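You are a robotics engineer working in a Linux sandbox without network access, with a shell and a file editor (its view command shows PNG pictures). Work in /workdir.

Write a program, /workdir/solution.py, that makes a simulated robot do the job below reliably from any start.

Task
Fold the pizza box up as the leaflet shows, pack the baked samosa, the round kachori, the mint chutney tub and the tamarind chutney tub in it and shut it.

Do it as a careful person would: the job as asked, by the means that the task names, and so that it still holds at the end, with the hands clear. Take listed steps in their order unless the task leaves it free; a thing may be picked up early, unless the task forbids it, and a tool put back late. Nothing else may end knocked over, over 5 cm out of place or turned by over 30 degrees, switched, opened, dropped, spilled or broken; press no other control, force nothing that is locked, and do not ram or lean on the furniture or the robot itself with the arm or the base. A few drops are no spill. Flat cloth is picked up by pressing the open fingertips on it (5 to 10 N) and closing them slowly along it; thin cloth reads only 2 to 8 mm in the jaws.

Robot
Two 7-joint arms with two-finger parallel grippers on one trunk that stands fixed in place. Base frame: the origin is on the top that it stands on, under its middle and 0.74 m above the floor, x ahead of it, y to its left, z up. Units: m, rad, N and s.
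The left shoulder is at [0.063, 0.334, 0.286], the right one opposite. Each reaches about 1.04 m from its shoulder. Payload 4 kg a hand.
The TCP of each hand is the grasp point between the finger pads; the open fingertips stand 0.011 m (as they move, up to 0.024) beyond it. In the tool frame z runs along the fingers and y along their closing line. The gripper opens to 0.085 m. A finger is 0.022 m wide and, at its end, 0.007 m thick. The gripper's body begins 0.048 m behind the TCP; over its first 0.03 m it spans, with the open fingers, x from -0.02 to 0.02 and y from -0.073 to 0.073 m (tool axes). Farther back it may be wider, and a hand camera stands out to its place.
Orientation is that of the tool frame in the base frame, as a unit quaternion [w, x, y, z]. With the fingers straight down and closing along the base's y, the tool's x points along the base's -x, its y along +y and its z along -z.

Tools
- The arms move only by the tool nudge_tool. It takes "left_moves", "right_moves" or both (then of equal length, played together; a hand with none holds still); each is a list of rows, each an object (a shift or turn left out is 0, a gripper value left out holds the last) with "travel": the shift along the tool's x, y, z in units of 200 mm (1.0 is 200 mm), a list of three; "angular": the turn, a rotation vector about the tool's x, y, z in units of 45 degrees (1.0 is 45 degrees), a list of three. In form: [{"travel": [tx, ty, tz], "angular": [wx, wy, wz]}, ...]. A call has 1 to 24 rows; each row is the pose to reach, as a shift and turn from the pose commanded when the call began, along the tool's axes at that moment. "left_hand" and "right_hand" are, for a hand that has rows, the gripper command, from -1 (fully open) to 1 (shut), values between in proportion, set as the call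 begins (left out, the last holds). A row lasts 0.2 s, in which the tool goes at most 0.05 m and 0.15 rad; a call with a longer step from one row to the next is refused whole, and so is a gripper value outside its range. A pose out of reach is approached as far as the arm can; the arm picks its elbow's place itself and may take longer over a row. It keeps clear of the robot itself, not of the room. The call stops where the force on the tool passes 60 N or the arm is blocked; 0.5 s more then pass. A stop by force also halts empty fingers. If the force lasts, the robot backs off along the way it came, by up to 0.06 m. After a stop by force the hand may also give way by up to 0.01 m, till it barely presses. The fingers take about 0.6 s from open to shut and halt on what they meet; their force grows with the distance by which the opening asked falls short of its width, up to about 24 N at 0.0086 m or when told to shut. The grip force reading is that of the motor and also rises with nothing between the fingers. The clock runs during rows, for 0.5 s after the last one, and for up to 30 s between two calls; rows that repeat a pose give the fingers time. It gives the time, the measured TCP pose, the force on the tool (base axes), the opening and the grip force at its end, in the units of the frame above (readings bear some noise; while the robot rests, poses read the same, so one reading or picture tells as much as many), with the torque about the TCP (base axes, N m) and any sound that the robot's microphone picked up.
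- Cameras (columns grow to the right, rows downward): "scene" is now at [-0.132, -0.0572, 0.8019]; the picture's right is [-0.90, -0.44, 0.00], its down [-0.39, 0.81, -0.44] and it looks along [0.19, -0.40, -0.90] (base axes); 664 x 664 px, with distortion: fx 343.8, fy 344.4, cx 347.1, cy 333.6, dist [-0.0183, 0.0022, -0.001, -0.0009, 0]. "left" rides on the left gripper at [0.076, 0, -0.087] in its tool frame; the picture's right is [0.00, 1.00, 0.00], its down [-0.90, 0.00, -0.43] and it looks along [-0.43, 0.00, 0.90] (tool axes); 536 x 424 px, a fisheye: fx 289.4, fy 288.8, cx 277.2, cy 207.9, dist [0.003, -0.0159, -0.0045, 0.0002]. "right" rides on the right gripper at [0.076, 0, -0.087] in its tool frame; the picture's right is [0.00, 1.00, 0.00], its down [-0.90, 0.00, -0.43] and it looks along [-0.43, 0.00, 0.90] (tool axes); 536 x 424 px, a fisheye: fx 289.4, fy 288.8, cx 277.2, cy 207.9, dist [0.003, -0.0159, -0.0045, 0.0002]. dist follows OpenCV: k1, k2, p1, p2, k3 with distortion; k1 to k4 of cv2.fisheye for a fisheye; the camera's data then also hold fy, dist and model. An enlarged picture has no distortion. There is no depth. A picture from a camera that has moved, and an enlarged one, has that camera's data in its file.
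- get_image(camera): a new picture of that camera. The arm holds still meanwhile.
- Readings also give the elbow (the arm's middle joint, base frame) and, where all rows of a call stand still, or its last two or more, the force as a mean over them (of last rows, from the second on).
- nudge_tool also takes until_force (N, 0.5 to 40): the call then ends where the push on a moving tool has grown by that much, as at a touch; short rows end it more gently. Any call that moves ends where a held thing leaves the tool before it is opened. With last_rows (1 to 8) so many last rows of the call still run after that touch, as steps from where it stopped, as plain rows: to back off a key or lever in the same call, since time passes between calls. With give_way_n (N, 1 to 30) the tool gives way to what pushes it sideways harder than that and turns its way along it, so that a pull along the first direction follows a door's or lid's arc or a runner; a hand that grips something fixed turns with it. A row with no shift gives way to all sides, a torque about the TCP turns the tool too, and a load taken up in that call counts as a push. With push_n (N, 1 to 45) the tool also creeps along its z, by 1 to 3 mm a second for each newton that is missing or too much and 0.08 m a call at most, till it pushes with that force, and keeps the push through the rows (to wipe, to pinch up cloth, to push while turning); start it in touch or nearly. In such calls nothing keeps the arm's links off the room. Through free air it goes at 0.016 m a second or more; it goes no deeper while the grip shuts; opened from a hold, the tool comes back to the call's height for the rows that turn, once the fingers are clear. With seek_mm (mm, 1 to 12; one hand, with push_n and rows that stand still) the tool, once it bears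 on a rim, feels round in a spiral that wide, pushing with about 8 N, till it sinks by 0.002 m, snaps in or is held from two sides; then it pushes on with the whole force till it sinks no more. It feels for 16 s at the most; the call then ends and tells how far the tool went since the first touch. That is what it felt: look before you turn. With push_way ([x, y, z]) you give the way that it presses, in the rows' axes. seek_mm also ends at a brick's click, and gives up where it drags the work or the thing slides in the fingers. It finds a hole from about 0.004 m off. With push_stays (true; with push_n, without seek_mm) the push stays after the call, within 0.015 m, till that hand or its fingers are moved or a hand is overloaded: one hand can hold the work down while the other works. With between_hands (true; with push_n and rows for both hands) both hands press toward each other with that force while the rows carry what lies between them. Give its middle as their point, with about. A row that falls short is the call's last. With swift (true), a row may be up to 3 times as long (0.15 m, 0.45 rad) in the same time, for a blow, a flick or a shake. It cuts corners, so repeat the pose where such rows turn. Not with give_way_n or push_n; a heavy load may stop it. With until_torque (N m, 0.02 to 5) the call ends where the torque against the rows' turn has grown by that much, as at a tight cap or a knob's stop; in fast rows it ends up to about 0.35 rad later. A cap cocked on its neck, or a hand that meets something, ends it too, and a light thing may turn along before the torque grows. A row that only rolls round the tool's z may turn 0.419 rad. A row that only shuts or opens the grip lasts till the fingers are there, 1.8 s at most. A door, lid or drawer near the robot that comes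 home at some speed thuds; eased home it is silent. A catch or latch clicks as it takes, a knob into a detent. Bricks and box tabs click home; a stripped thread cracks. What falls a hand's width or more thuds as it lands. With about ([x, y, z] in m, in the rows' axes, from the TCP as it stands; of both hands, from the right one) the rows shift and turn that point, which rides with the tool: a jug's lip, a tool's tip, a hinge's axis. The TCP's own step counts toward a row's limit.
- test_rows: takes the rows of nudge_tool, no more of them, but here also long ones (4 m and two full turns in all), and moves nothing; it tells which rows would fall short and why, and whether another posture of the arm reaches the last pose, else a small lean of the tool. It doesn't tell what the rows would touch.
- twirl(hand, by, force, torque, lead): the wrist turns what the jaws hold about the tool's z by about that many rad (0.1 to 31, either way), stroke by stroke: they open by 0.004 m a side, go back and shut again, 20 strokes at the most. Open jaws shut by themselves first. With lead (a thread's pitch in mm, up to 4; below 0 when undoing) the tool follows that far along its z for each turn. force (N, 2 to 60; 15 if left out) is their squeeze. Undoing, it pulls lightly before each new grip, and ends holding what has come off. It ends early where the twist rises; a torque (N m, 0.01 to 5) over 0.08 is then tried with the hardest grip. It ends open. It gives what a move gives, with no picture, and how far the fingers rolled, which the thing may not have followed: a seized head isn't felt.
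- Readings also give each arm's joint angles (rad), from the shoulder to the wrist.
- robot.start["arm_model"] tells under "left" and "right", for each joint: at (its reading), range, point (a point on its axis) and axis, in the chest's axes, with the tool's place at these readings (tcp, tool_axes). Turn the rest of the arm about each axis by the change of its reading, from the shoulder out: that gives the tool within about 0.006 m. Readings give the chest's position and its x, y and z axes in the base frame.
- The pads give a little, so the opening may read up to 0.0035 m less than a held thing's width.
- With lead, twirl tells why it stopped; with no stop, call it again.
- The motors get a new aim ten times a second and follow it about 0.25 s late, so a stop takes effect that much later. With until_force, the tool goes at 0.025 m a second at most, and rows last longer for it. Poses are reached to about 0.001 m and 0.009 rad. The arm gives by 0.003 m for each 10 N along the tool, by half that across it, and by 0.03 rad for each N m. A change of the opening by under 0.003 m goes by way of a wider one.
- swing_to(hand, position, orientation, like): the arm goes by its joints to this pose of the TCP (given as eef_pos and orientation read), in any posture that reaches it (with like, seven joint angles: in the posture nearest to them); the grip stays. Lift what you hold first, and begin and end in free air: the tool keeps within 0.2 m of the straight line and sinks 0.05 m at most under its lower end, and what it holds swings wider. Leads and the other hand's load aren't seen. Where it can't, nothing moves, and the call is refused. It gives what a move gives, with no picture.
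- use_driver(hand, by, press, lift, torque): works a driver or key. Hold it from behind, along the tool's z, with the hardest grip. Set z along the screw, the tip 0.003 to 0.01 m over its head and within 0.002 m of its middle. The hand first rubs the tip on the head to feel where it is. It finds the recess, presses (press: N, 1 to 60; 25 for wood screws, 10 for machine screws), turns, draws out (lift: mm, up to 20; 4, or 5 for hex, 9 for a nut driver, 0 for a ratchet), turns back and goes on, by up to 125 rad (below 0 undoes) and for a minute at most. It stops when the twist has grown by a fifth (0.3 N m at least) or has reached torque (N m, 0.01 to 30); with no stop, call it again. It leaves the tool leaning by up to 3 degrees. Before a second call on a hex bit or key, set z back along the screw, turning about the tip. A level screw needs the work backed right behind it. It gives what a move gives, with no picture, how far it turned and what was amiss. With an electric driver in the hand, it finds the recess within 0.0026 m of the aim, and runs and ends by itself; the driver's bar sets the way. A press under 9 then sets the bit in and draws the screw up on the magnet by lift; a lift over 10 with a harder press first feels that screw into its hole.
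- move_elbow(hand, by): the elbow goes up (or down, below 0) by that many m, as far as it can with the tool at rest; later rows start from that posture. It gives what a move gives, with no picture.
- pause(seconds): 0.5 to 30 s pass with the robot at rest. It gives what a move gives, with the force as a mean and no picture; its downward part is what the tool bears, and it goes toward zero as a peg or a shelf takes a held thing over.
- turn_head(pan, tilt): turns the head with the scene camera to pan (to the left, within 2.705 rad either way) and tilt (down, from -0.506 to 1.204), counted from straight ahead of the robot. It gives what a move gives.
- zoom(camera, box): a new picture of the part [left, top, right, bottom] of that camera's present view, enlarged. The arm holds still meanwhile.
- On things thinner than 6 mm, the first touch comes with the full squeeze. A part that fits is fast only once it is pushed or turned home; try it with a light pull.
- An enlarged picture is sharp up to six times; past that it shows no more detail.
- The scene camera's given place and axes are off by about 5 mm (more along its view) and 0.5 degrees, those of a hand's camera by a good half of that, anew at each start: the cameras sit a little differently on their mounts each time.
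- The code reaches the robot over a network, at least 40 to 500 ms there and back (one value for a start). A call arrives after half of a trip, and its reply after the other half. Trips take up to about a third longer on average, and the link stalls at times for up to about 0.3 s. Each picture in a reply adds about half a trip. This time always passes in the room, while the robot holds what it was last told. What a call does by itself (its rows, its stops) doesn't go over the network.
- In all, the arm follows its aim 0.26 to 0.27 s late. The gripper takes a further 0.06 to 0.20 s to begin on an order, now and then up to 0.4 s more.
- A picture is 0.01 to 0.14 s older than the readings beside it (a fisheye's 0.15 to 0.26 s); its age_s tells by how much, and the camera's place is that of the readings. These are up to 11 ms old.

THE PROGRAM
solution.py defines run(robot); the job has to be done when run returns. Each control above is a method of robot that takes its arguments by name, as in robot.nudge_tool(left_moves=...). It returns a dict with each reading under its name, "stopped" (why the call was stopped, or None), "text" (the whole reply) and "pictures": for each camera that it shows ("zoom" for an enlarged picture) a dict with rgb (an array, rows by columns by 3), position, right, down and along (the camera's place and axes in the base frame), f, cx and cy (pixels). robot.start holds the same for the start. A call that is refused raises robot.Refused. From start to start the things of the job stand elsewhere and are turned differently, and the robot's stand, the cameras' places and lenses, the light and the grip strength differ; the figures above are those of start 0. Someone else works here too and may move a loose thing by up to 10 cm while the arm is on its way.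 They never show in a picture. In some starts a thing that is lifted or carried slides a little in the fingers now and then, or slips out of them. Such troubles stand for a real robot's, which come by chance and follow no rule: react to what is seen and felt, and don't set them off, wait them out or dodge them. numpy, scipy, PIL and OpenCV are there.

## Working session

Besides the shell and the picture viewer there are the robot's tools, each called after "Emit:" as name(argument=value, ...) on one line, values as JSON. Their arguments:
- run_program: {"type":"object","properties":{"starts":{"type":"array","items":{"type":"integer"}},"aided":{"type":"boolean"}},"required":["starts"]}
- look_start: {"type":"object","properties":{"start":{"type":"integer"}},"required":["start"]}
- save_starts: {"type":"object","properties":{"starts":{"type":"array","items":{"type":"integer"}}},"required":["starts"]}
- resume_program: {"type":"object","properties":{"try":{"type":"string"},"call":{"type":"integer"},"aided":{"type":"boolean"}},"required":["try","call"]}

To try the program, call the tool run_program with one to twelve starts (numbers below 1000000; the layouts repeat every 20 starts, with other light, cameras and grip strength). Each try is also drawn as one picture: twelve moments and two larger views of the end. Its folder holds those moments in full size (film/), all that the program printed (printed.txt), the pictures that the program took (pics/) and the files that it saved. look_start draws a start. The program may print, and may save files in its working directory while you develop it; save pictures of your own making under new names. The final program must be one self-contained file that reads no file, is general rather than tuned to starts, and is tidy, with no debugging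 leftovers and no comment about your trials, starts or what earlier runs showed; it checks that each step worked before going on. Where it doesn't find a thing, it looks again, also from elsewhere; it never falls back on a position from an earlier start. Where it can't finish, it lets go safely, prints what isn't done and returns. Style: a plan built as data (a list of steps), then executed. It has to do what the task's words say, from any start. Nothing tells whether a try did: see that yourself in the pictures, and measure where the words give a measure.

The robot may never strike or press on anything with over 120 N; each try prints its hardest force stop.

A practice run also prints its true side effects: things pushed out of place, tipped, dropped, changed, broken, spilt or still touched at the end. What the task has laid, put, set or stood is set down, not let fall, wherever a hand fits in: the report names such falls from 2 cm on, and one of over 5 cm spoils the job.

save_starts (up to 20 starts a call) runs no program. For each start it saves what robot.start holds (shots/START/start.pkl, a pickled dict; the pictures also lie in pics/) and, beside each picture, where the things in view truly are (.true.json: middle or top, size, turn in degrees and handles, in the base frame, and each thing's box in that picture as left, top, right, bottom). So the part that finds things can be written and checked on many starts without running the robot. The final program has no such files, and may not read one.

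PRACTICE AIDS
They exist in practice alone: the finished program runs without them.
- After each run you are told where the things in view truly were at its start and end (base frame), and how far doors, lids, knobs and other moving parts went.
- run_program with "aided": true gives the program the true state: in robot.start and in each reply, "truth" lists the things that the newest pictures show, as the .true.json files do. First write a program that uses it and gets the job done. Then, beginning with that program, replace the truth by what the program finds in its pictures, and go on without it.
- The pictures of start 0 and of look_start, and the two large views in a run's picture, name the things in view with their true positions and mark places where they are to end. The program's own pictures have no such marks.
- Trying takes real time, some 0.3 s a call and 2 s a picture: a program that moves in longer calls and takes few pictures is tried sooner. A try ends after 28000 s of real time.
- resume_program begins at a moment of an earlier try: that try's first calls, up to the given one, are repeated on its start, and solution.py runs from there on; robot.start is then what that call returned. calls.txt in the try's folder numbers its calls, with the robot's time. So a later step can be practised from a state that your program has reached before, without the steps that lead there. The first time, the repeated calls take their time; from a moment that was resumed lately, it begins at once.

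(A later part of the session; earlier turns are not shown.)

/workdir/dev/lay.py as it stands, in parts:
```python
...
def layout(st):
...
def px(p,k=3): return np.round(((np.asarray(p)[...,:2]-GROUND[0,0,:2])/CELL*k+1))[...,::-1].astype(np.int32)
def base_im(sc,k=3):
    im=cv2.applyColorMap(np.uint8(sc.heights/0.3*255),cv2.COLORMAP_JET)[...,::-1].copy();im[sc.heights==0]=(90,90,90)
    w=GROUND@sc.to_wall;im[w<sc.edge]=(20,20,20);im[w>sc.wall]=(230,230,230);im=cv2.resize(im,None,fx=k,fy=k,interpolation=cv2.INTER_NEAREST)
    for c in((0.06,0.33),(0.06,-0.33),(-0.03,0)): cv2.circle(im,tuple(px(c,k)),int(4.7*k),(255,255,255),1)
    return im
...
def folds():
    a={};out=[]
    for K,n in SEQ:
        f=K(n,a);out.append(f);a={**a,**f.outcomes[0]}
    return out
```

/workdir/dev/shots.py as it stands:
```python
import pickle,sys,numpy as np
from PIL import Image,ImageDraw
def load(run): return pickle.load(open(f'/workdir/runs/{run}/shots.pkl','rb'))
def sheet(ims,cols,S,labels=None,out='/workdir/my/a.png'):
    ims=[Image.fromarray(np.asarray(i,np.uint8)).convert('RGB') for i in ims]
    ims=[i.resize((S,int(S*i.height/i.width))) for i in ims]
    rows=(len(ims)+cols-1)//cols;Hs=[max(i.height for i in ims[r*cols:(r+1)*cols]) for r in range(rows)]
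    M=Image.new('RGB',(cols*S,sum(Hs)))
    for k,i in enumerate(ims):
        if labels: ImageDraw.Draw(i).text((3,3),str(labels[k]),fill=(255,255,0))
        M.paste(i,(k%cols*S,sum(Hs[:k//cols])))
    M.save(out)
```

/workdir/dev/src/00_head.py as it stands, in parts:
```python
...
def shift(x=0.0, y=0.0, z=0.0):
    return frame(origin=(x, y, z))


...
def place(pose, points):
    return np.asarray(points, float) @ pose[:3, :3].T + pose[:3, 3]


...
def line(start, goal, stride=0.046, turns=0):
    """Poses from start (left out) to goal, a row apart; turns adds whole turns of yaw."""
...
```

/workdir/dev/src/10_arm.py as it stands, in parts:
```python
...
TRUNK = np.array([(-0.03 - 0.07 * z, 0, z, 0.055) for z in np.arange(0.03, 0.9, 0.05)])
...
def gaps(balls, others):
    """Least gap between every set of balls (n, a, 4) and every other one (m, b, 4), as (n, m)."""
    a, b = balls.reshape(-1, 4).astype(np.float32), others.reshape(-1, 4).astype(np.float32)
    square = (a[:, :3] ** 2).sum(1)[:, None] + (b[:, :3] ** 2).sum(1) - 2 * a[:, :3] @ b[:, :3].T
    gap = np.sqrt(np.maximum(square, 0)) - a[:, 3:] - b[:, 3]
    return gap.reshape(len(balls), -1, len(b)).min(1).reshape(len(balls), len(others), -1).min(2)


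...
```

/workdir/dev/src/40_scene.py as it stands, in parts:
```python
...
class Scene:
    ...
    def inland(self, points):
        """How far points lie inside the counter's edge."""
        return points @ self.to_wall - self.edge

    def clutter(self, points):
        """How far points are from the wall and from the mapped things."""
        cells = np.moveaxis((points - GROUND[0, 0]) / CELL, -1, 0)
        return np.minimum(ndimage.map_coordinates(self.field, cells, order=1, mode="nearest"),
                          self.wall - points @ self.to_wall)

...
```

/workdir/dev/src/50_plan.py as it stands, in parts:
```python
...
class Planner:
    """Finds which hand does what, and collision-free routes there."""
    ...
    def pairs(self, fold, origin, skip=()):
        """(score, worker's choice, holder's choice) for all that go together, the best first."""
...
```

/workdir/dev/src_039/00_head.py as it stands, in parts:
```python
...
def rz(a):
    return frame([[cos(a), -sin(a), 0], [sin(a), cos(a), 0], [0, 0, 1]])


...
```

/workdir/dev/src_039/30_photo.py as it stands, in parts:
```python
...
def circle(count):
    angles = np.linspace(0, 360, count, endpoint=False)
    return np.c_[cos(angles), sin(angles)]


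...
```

View /workdir/my/a.png

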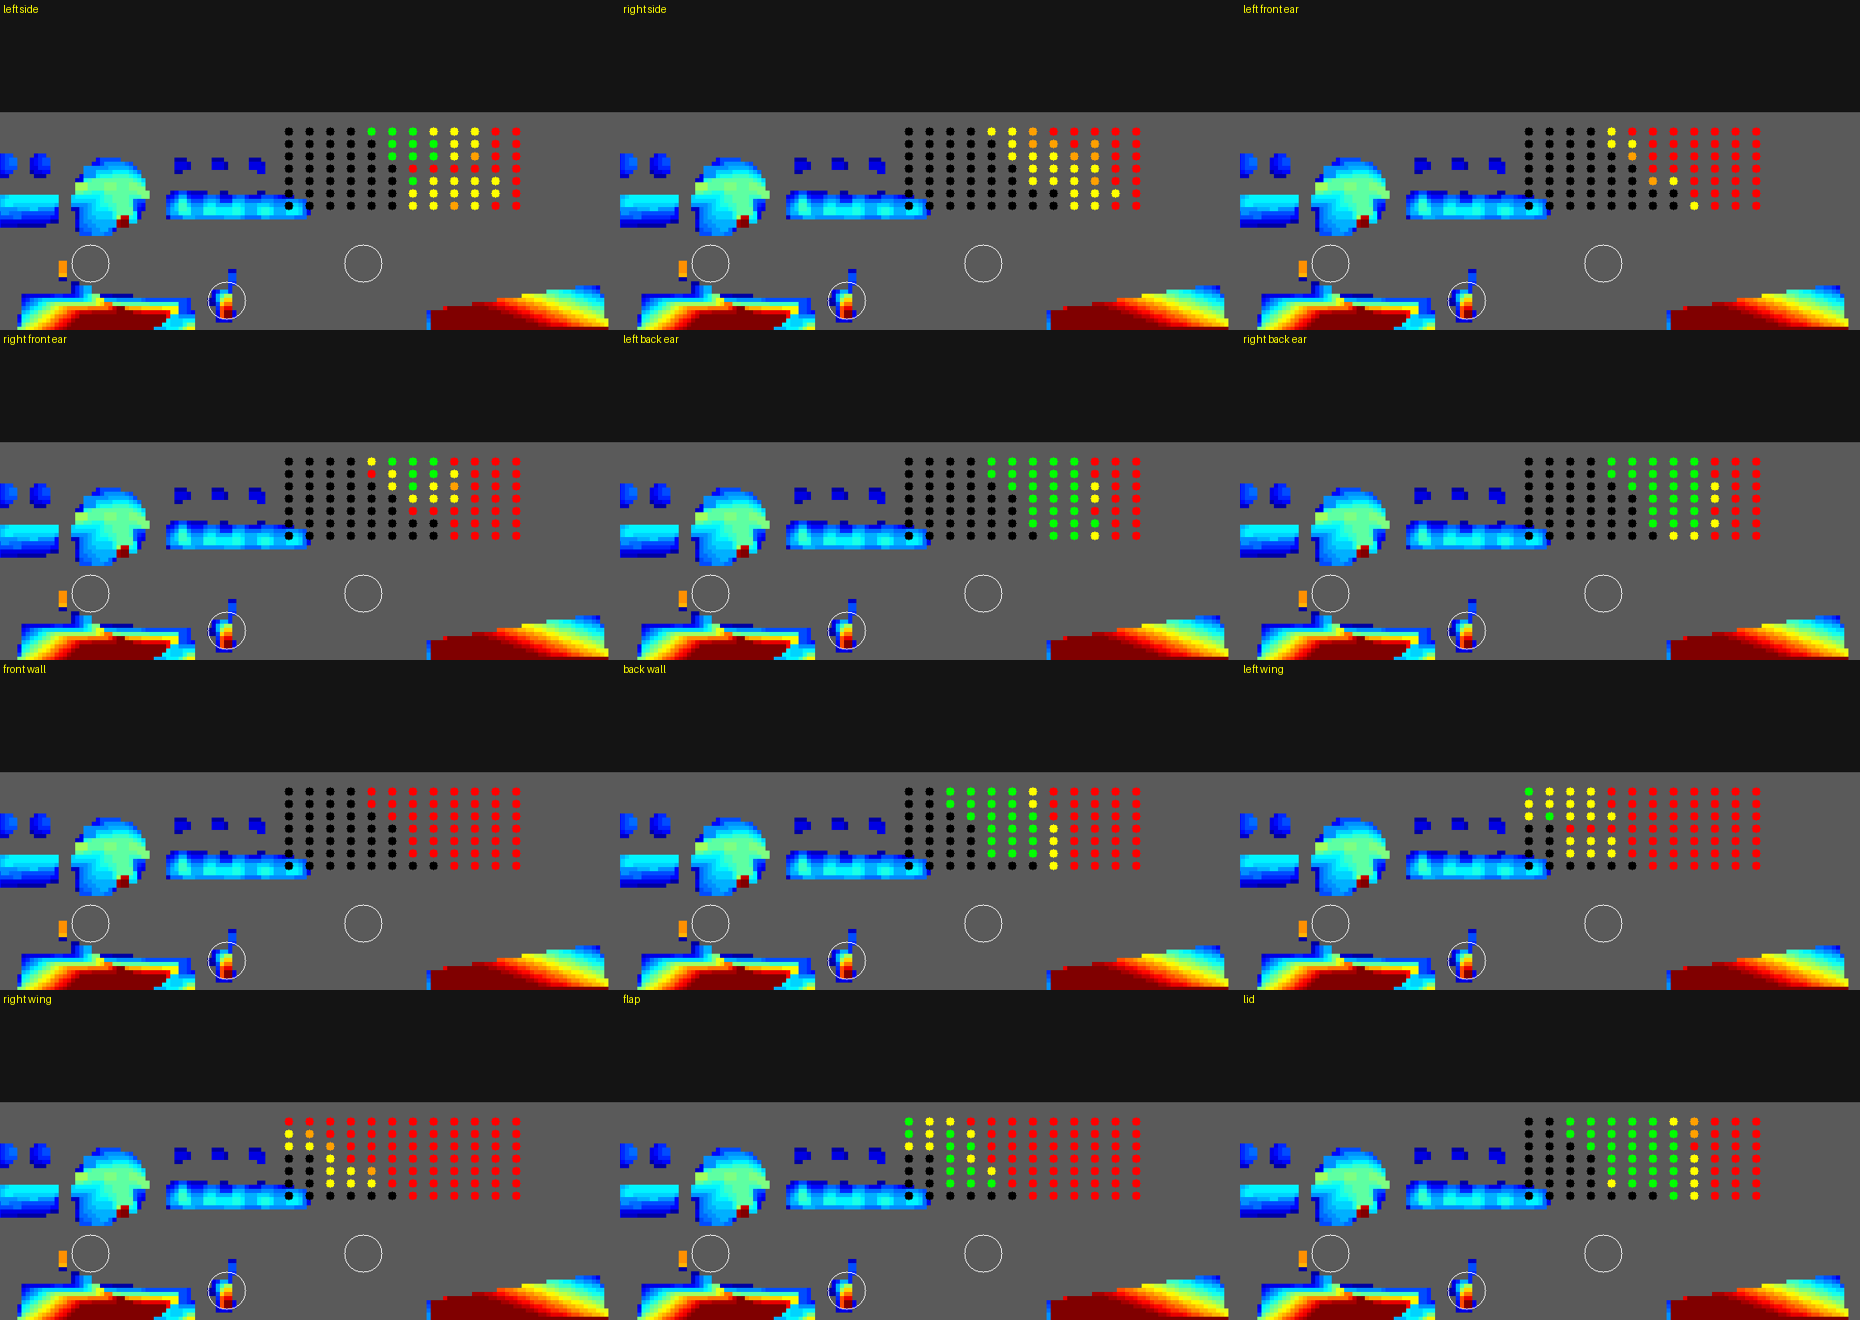

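View /workdir/my/b.png

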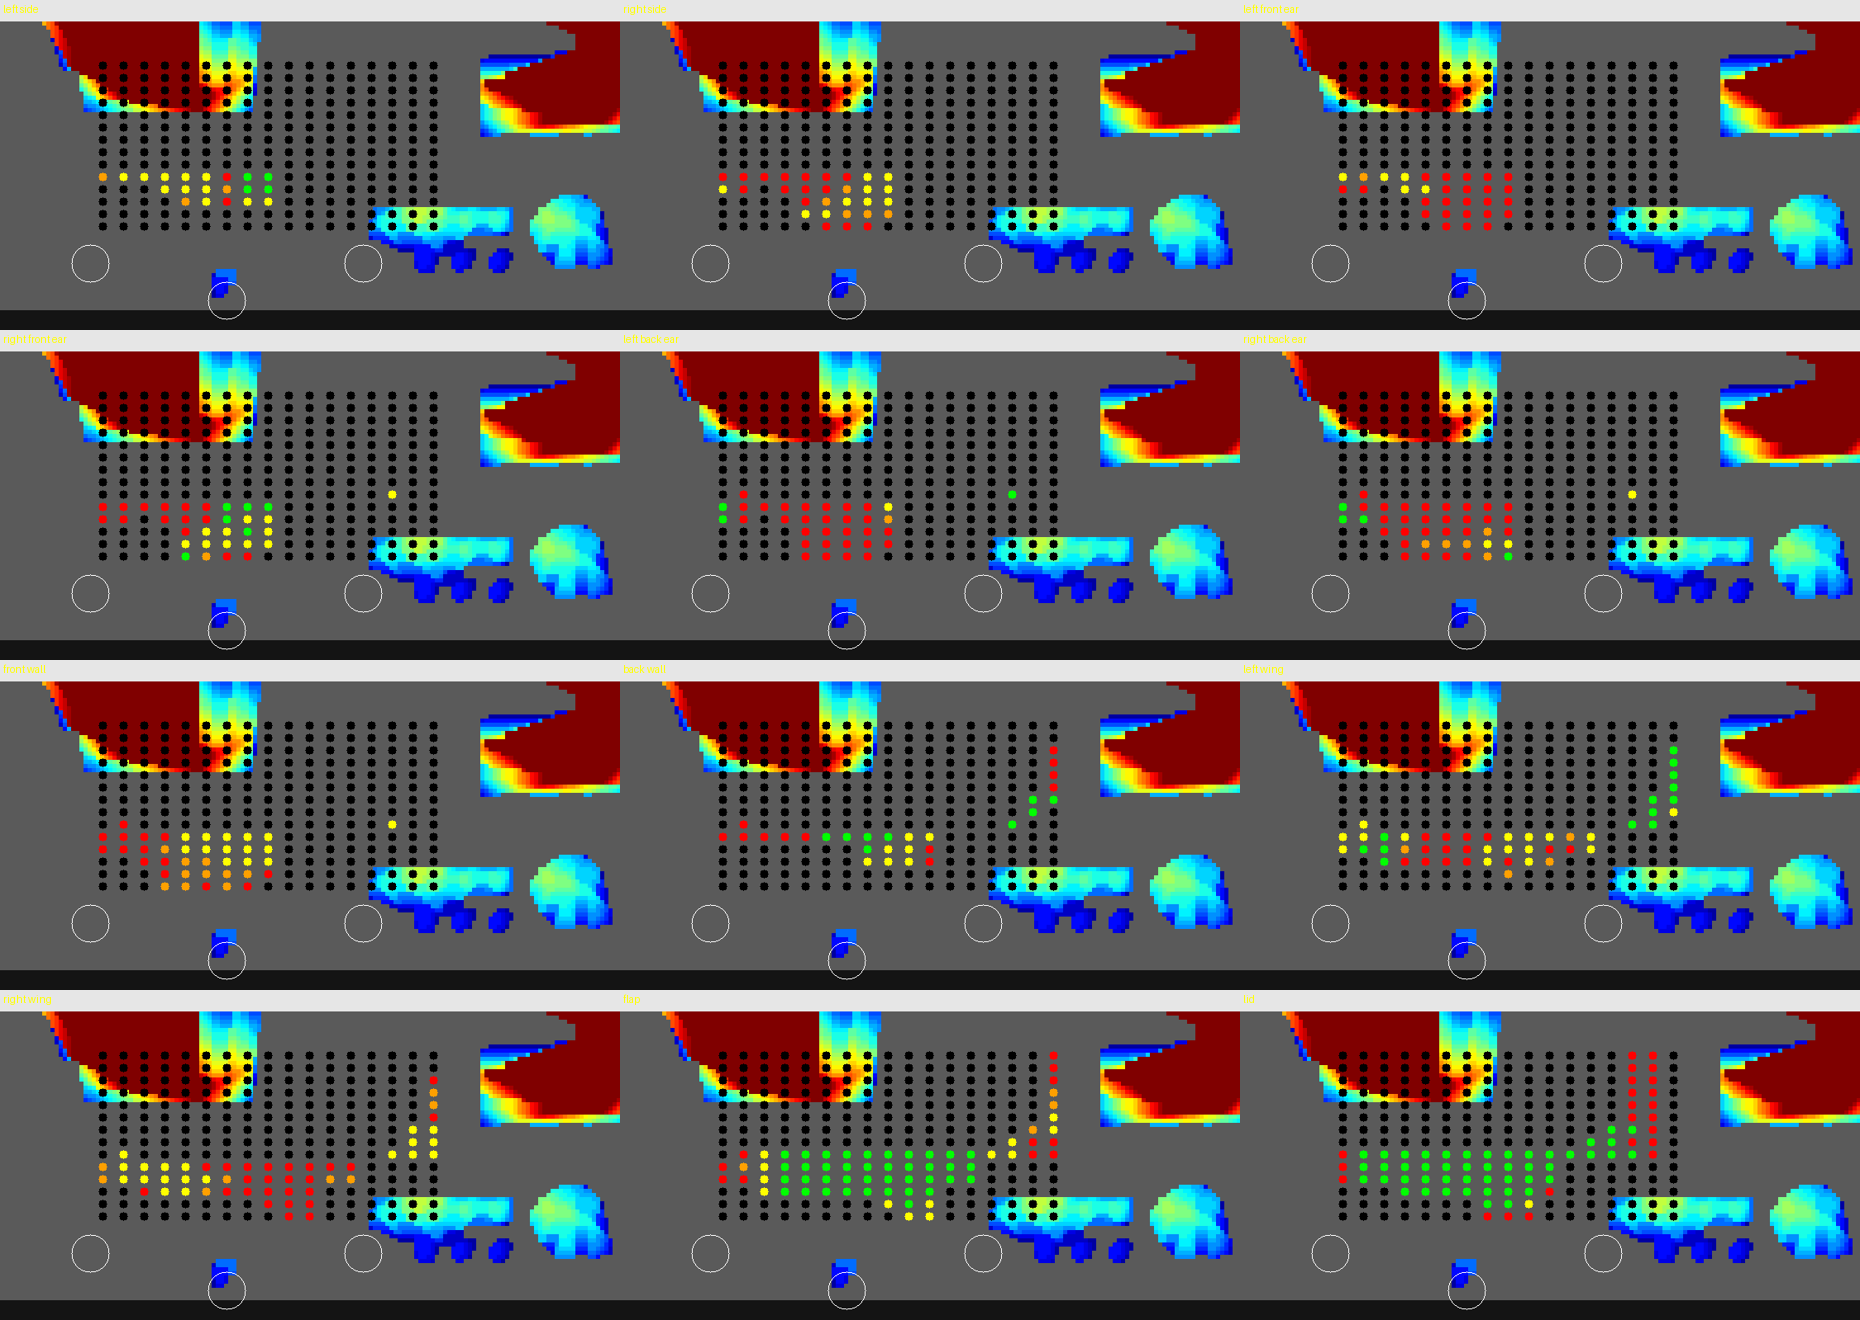

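```bash
cd /workdir/dev; cat > t23.py <<'EOF'
from lay import *
import sys
st=int(sys.argv[1]);sc,rig=layout(st);P=Planner(rig,sc);F=folds()
fixed=np.r_[TRUNK,rig.arms['left'].stub,rig.arms['right'].stub]
ims=[];k=7;rng=np.random.default_rng(0);IDX=eval(sys.argv[3])
for f in [F[i] for i in IDX]:
    im=base_im(sc,k);n=0;good=[]
    while n<350:
        B=shift(rng.uniform(0.12,0.65),rng.uniform(-0.7,0.45))@rz(rng.uniform(0,360))
        if sc.inland(B[:3,3])<0.05 or sc.inland(place(B,(0,0.08,0)))<0.03: continue
        pts=place(B,f.bulk);hi=pts[pts[:,2]>0.008]
        if sc.clutter(pts).min()<0.005 or gaps(np.c_[hi,0*hi[:,0]][None],fixed[None])[0,0]<0.01: continue
        n+=1;p=P.pairs(f,B,SNACKS);col=(120,0,0) if not p else (255,160,0) if p[0][0]<0.05 else (255,255,0) if p[0][0]<0.08 else (0,255,0)
        if p: cv2.line(im,tuple(px(B[:3,3],k)),tuple(px(place(B,(0,0.035,0)),k)),col,1,cv2.LINE_AA);good.append(p[0][0])
        cv2.circle(im,tuple(px(B[:3,3],k)),3 if p else 2,col,-1)
    print(st,f.name,len(good),np.round(np.sort(good)[-3:],3))
    a,b=px((-0.1,-0.8),k),px((0.7,0.5),k)
    ims.append(im[a[1]:b[1],a[0]:b[0]][::-1,::-1])
sheet(ims,2,900,[F[i].name for i in IDX],out=f'/workdir/my/{sys.argv[2]}.png')
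EOF
export OMP_NUM_THREADS=1; time (python3 t23.py 0 a "(2,3,6,11)" & python3 t23.py 6 b "(0,1,2,3,6,9)"; wait)
```

```text
0 left front ear 119 [0.116 0.118 0.119]
0 right front ear 124 [0.105 0.106 0.111]
0 front wall 95 [0.076 0.076 0.078]
0 right wing 68 [0.084 0.085 0.085]
6 left side 279 [0.111 0.111 0.111]
6 right side 231 [0.082 0.084 0.084]
6 left front ear 238 [0.119 0.119 0.119]
6 right front ear 161 [0.116 0.116 0.117]
6 front wall 197 [0.083 0.083 0.083]
6 back wall 214 [0.107 0.107 0.107]
real	0m48.756s
user	0m59.219s
sys	0m0.733s
```

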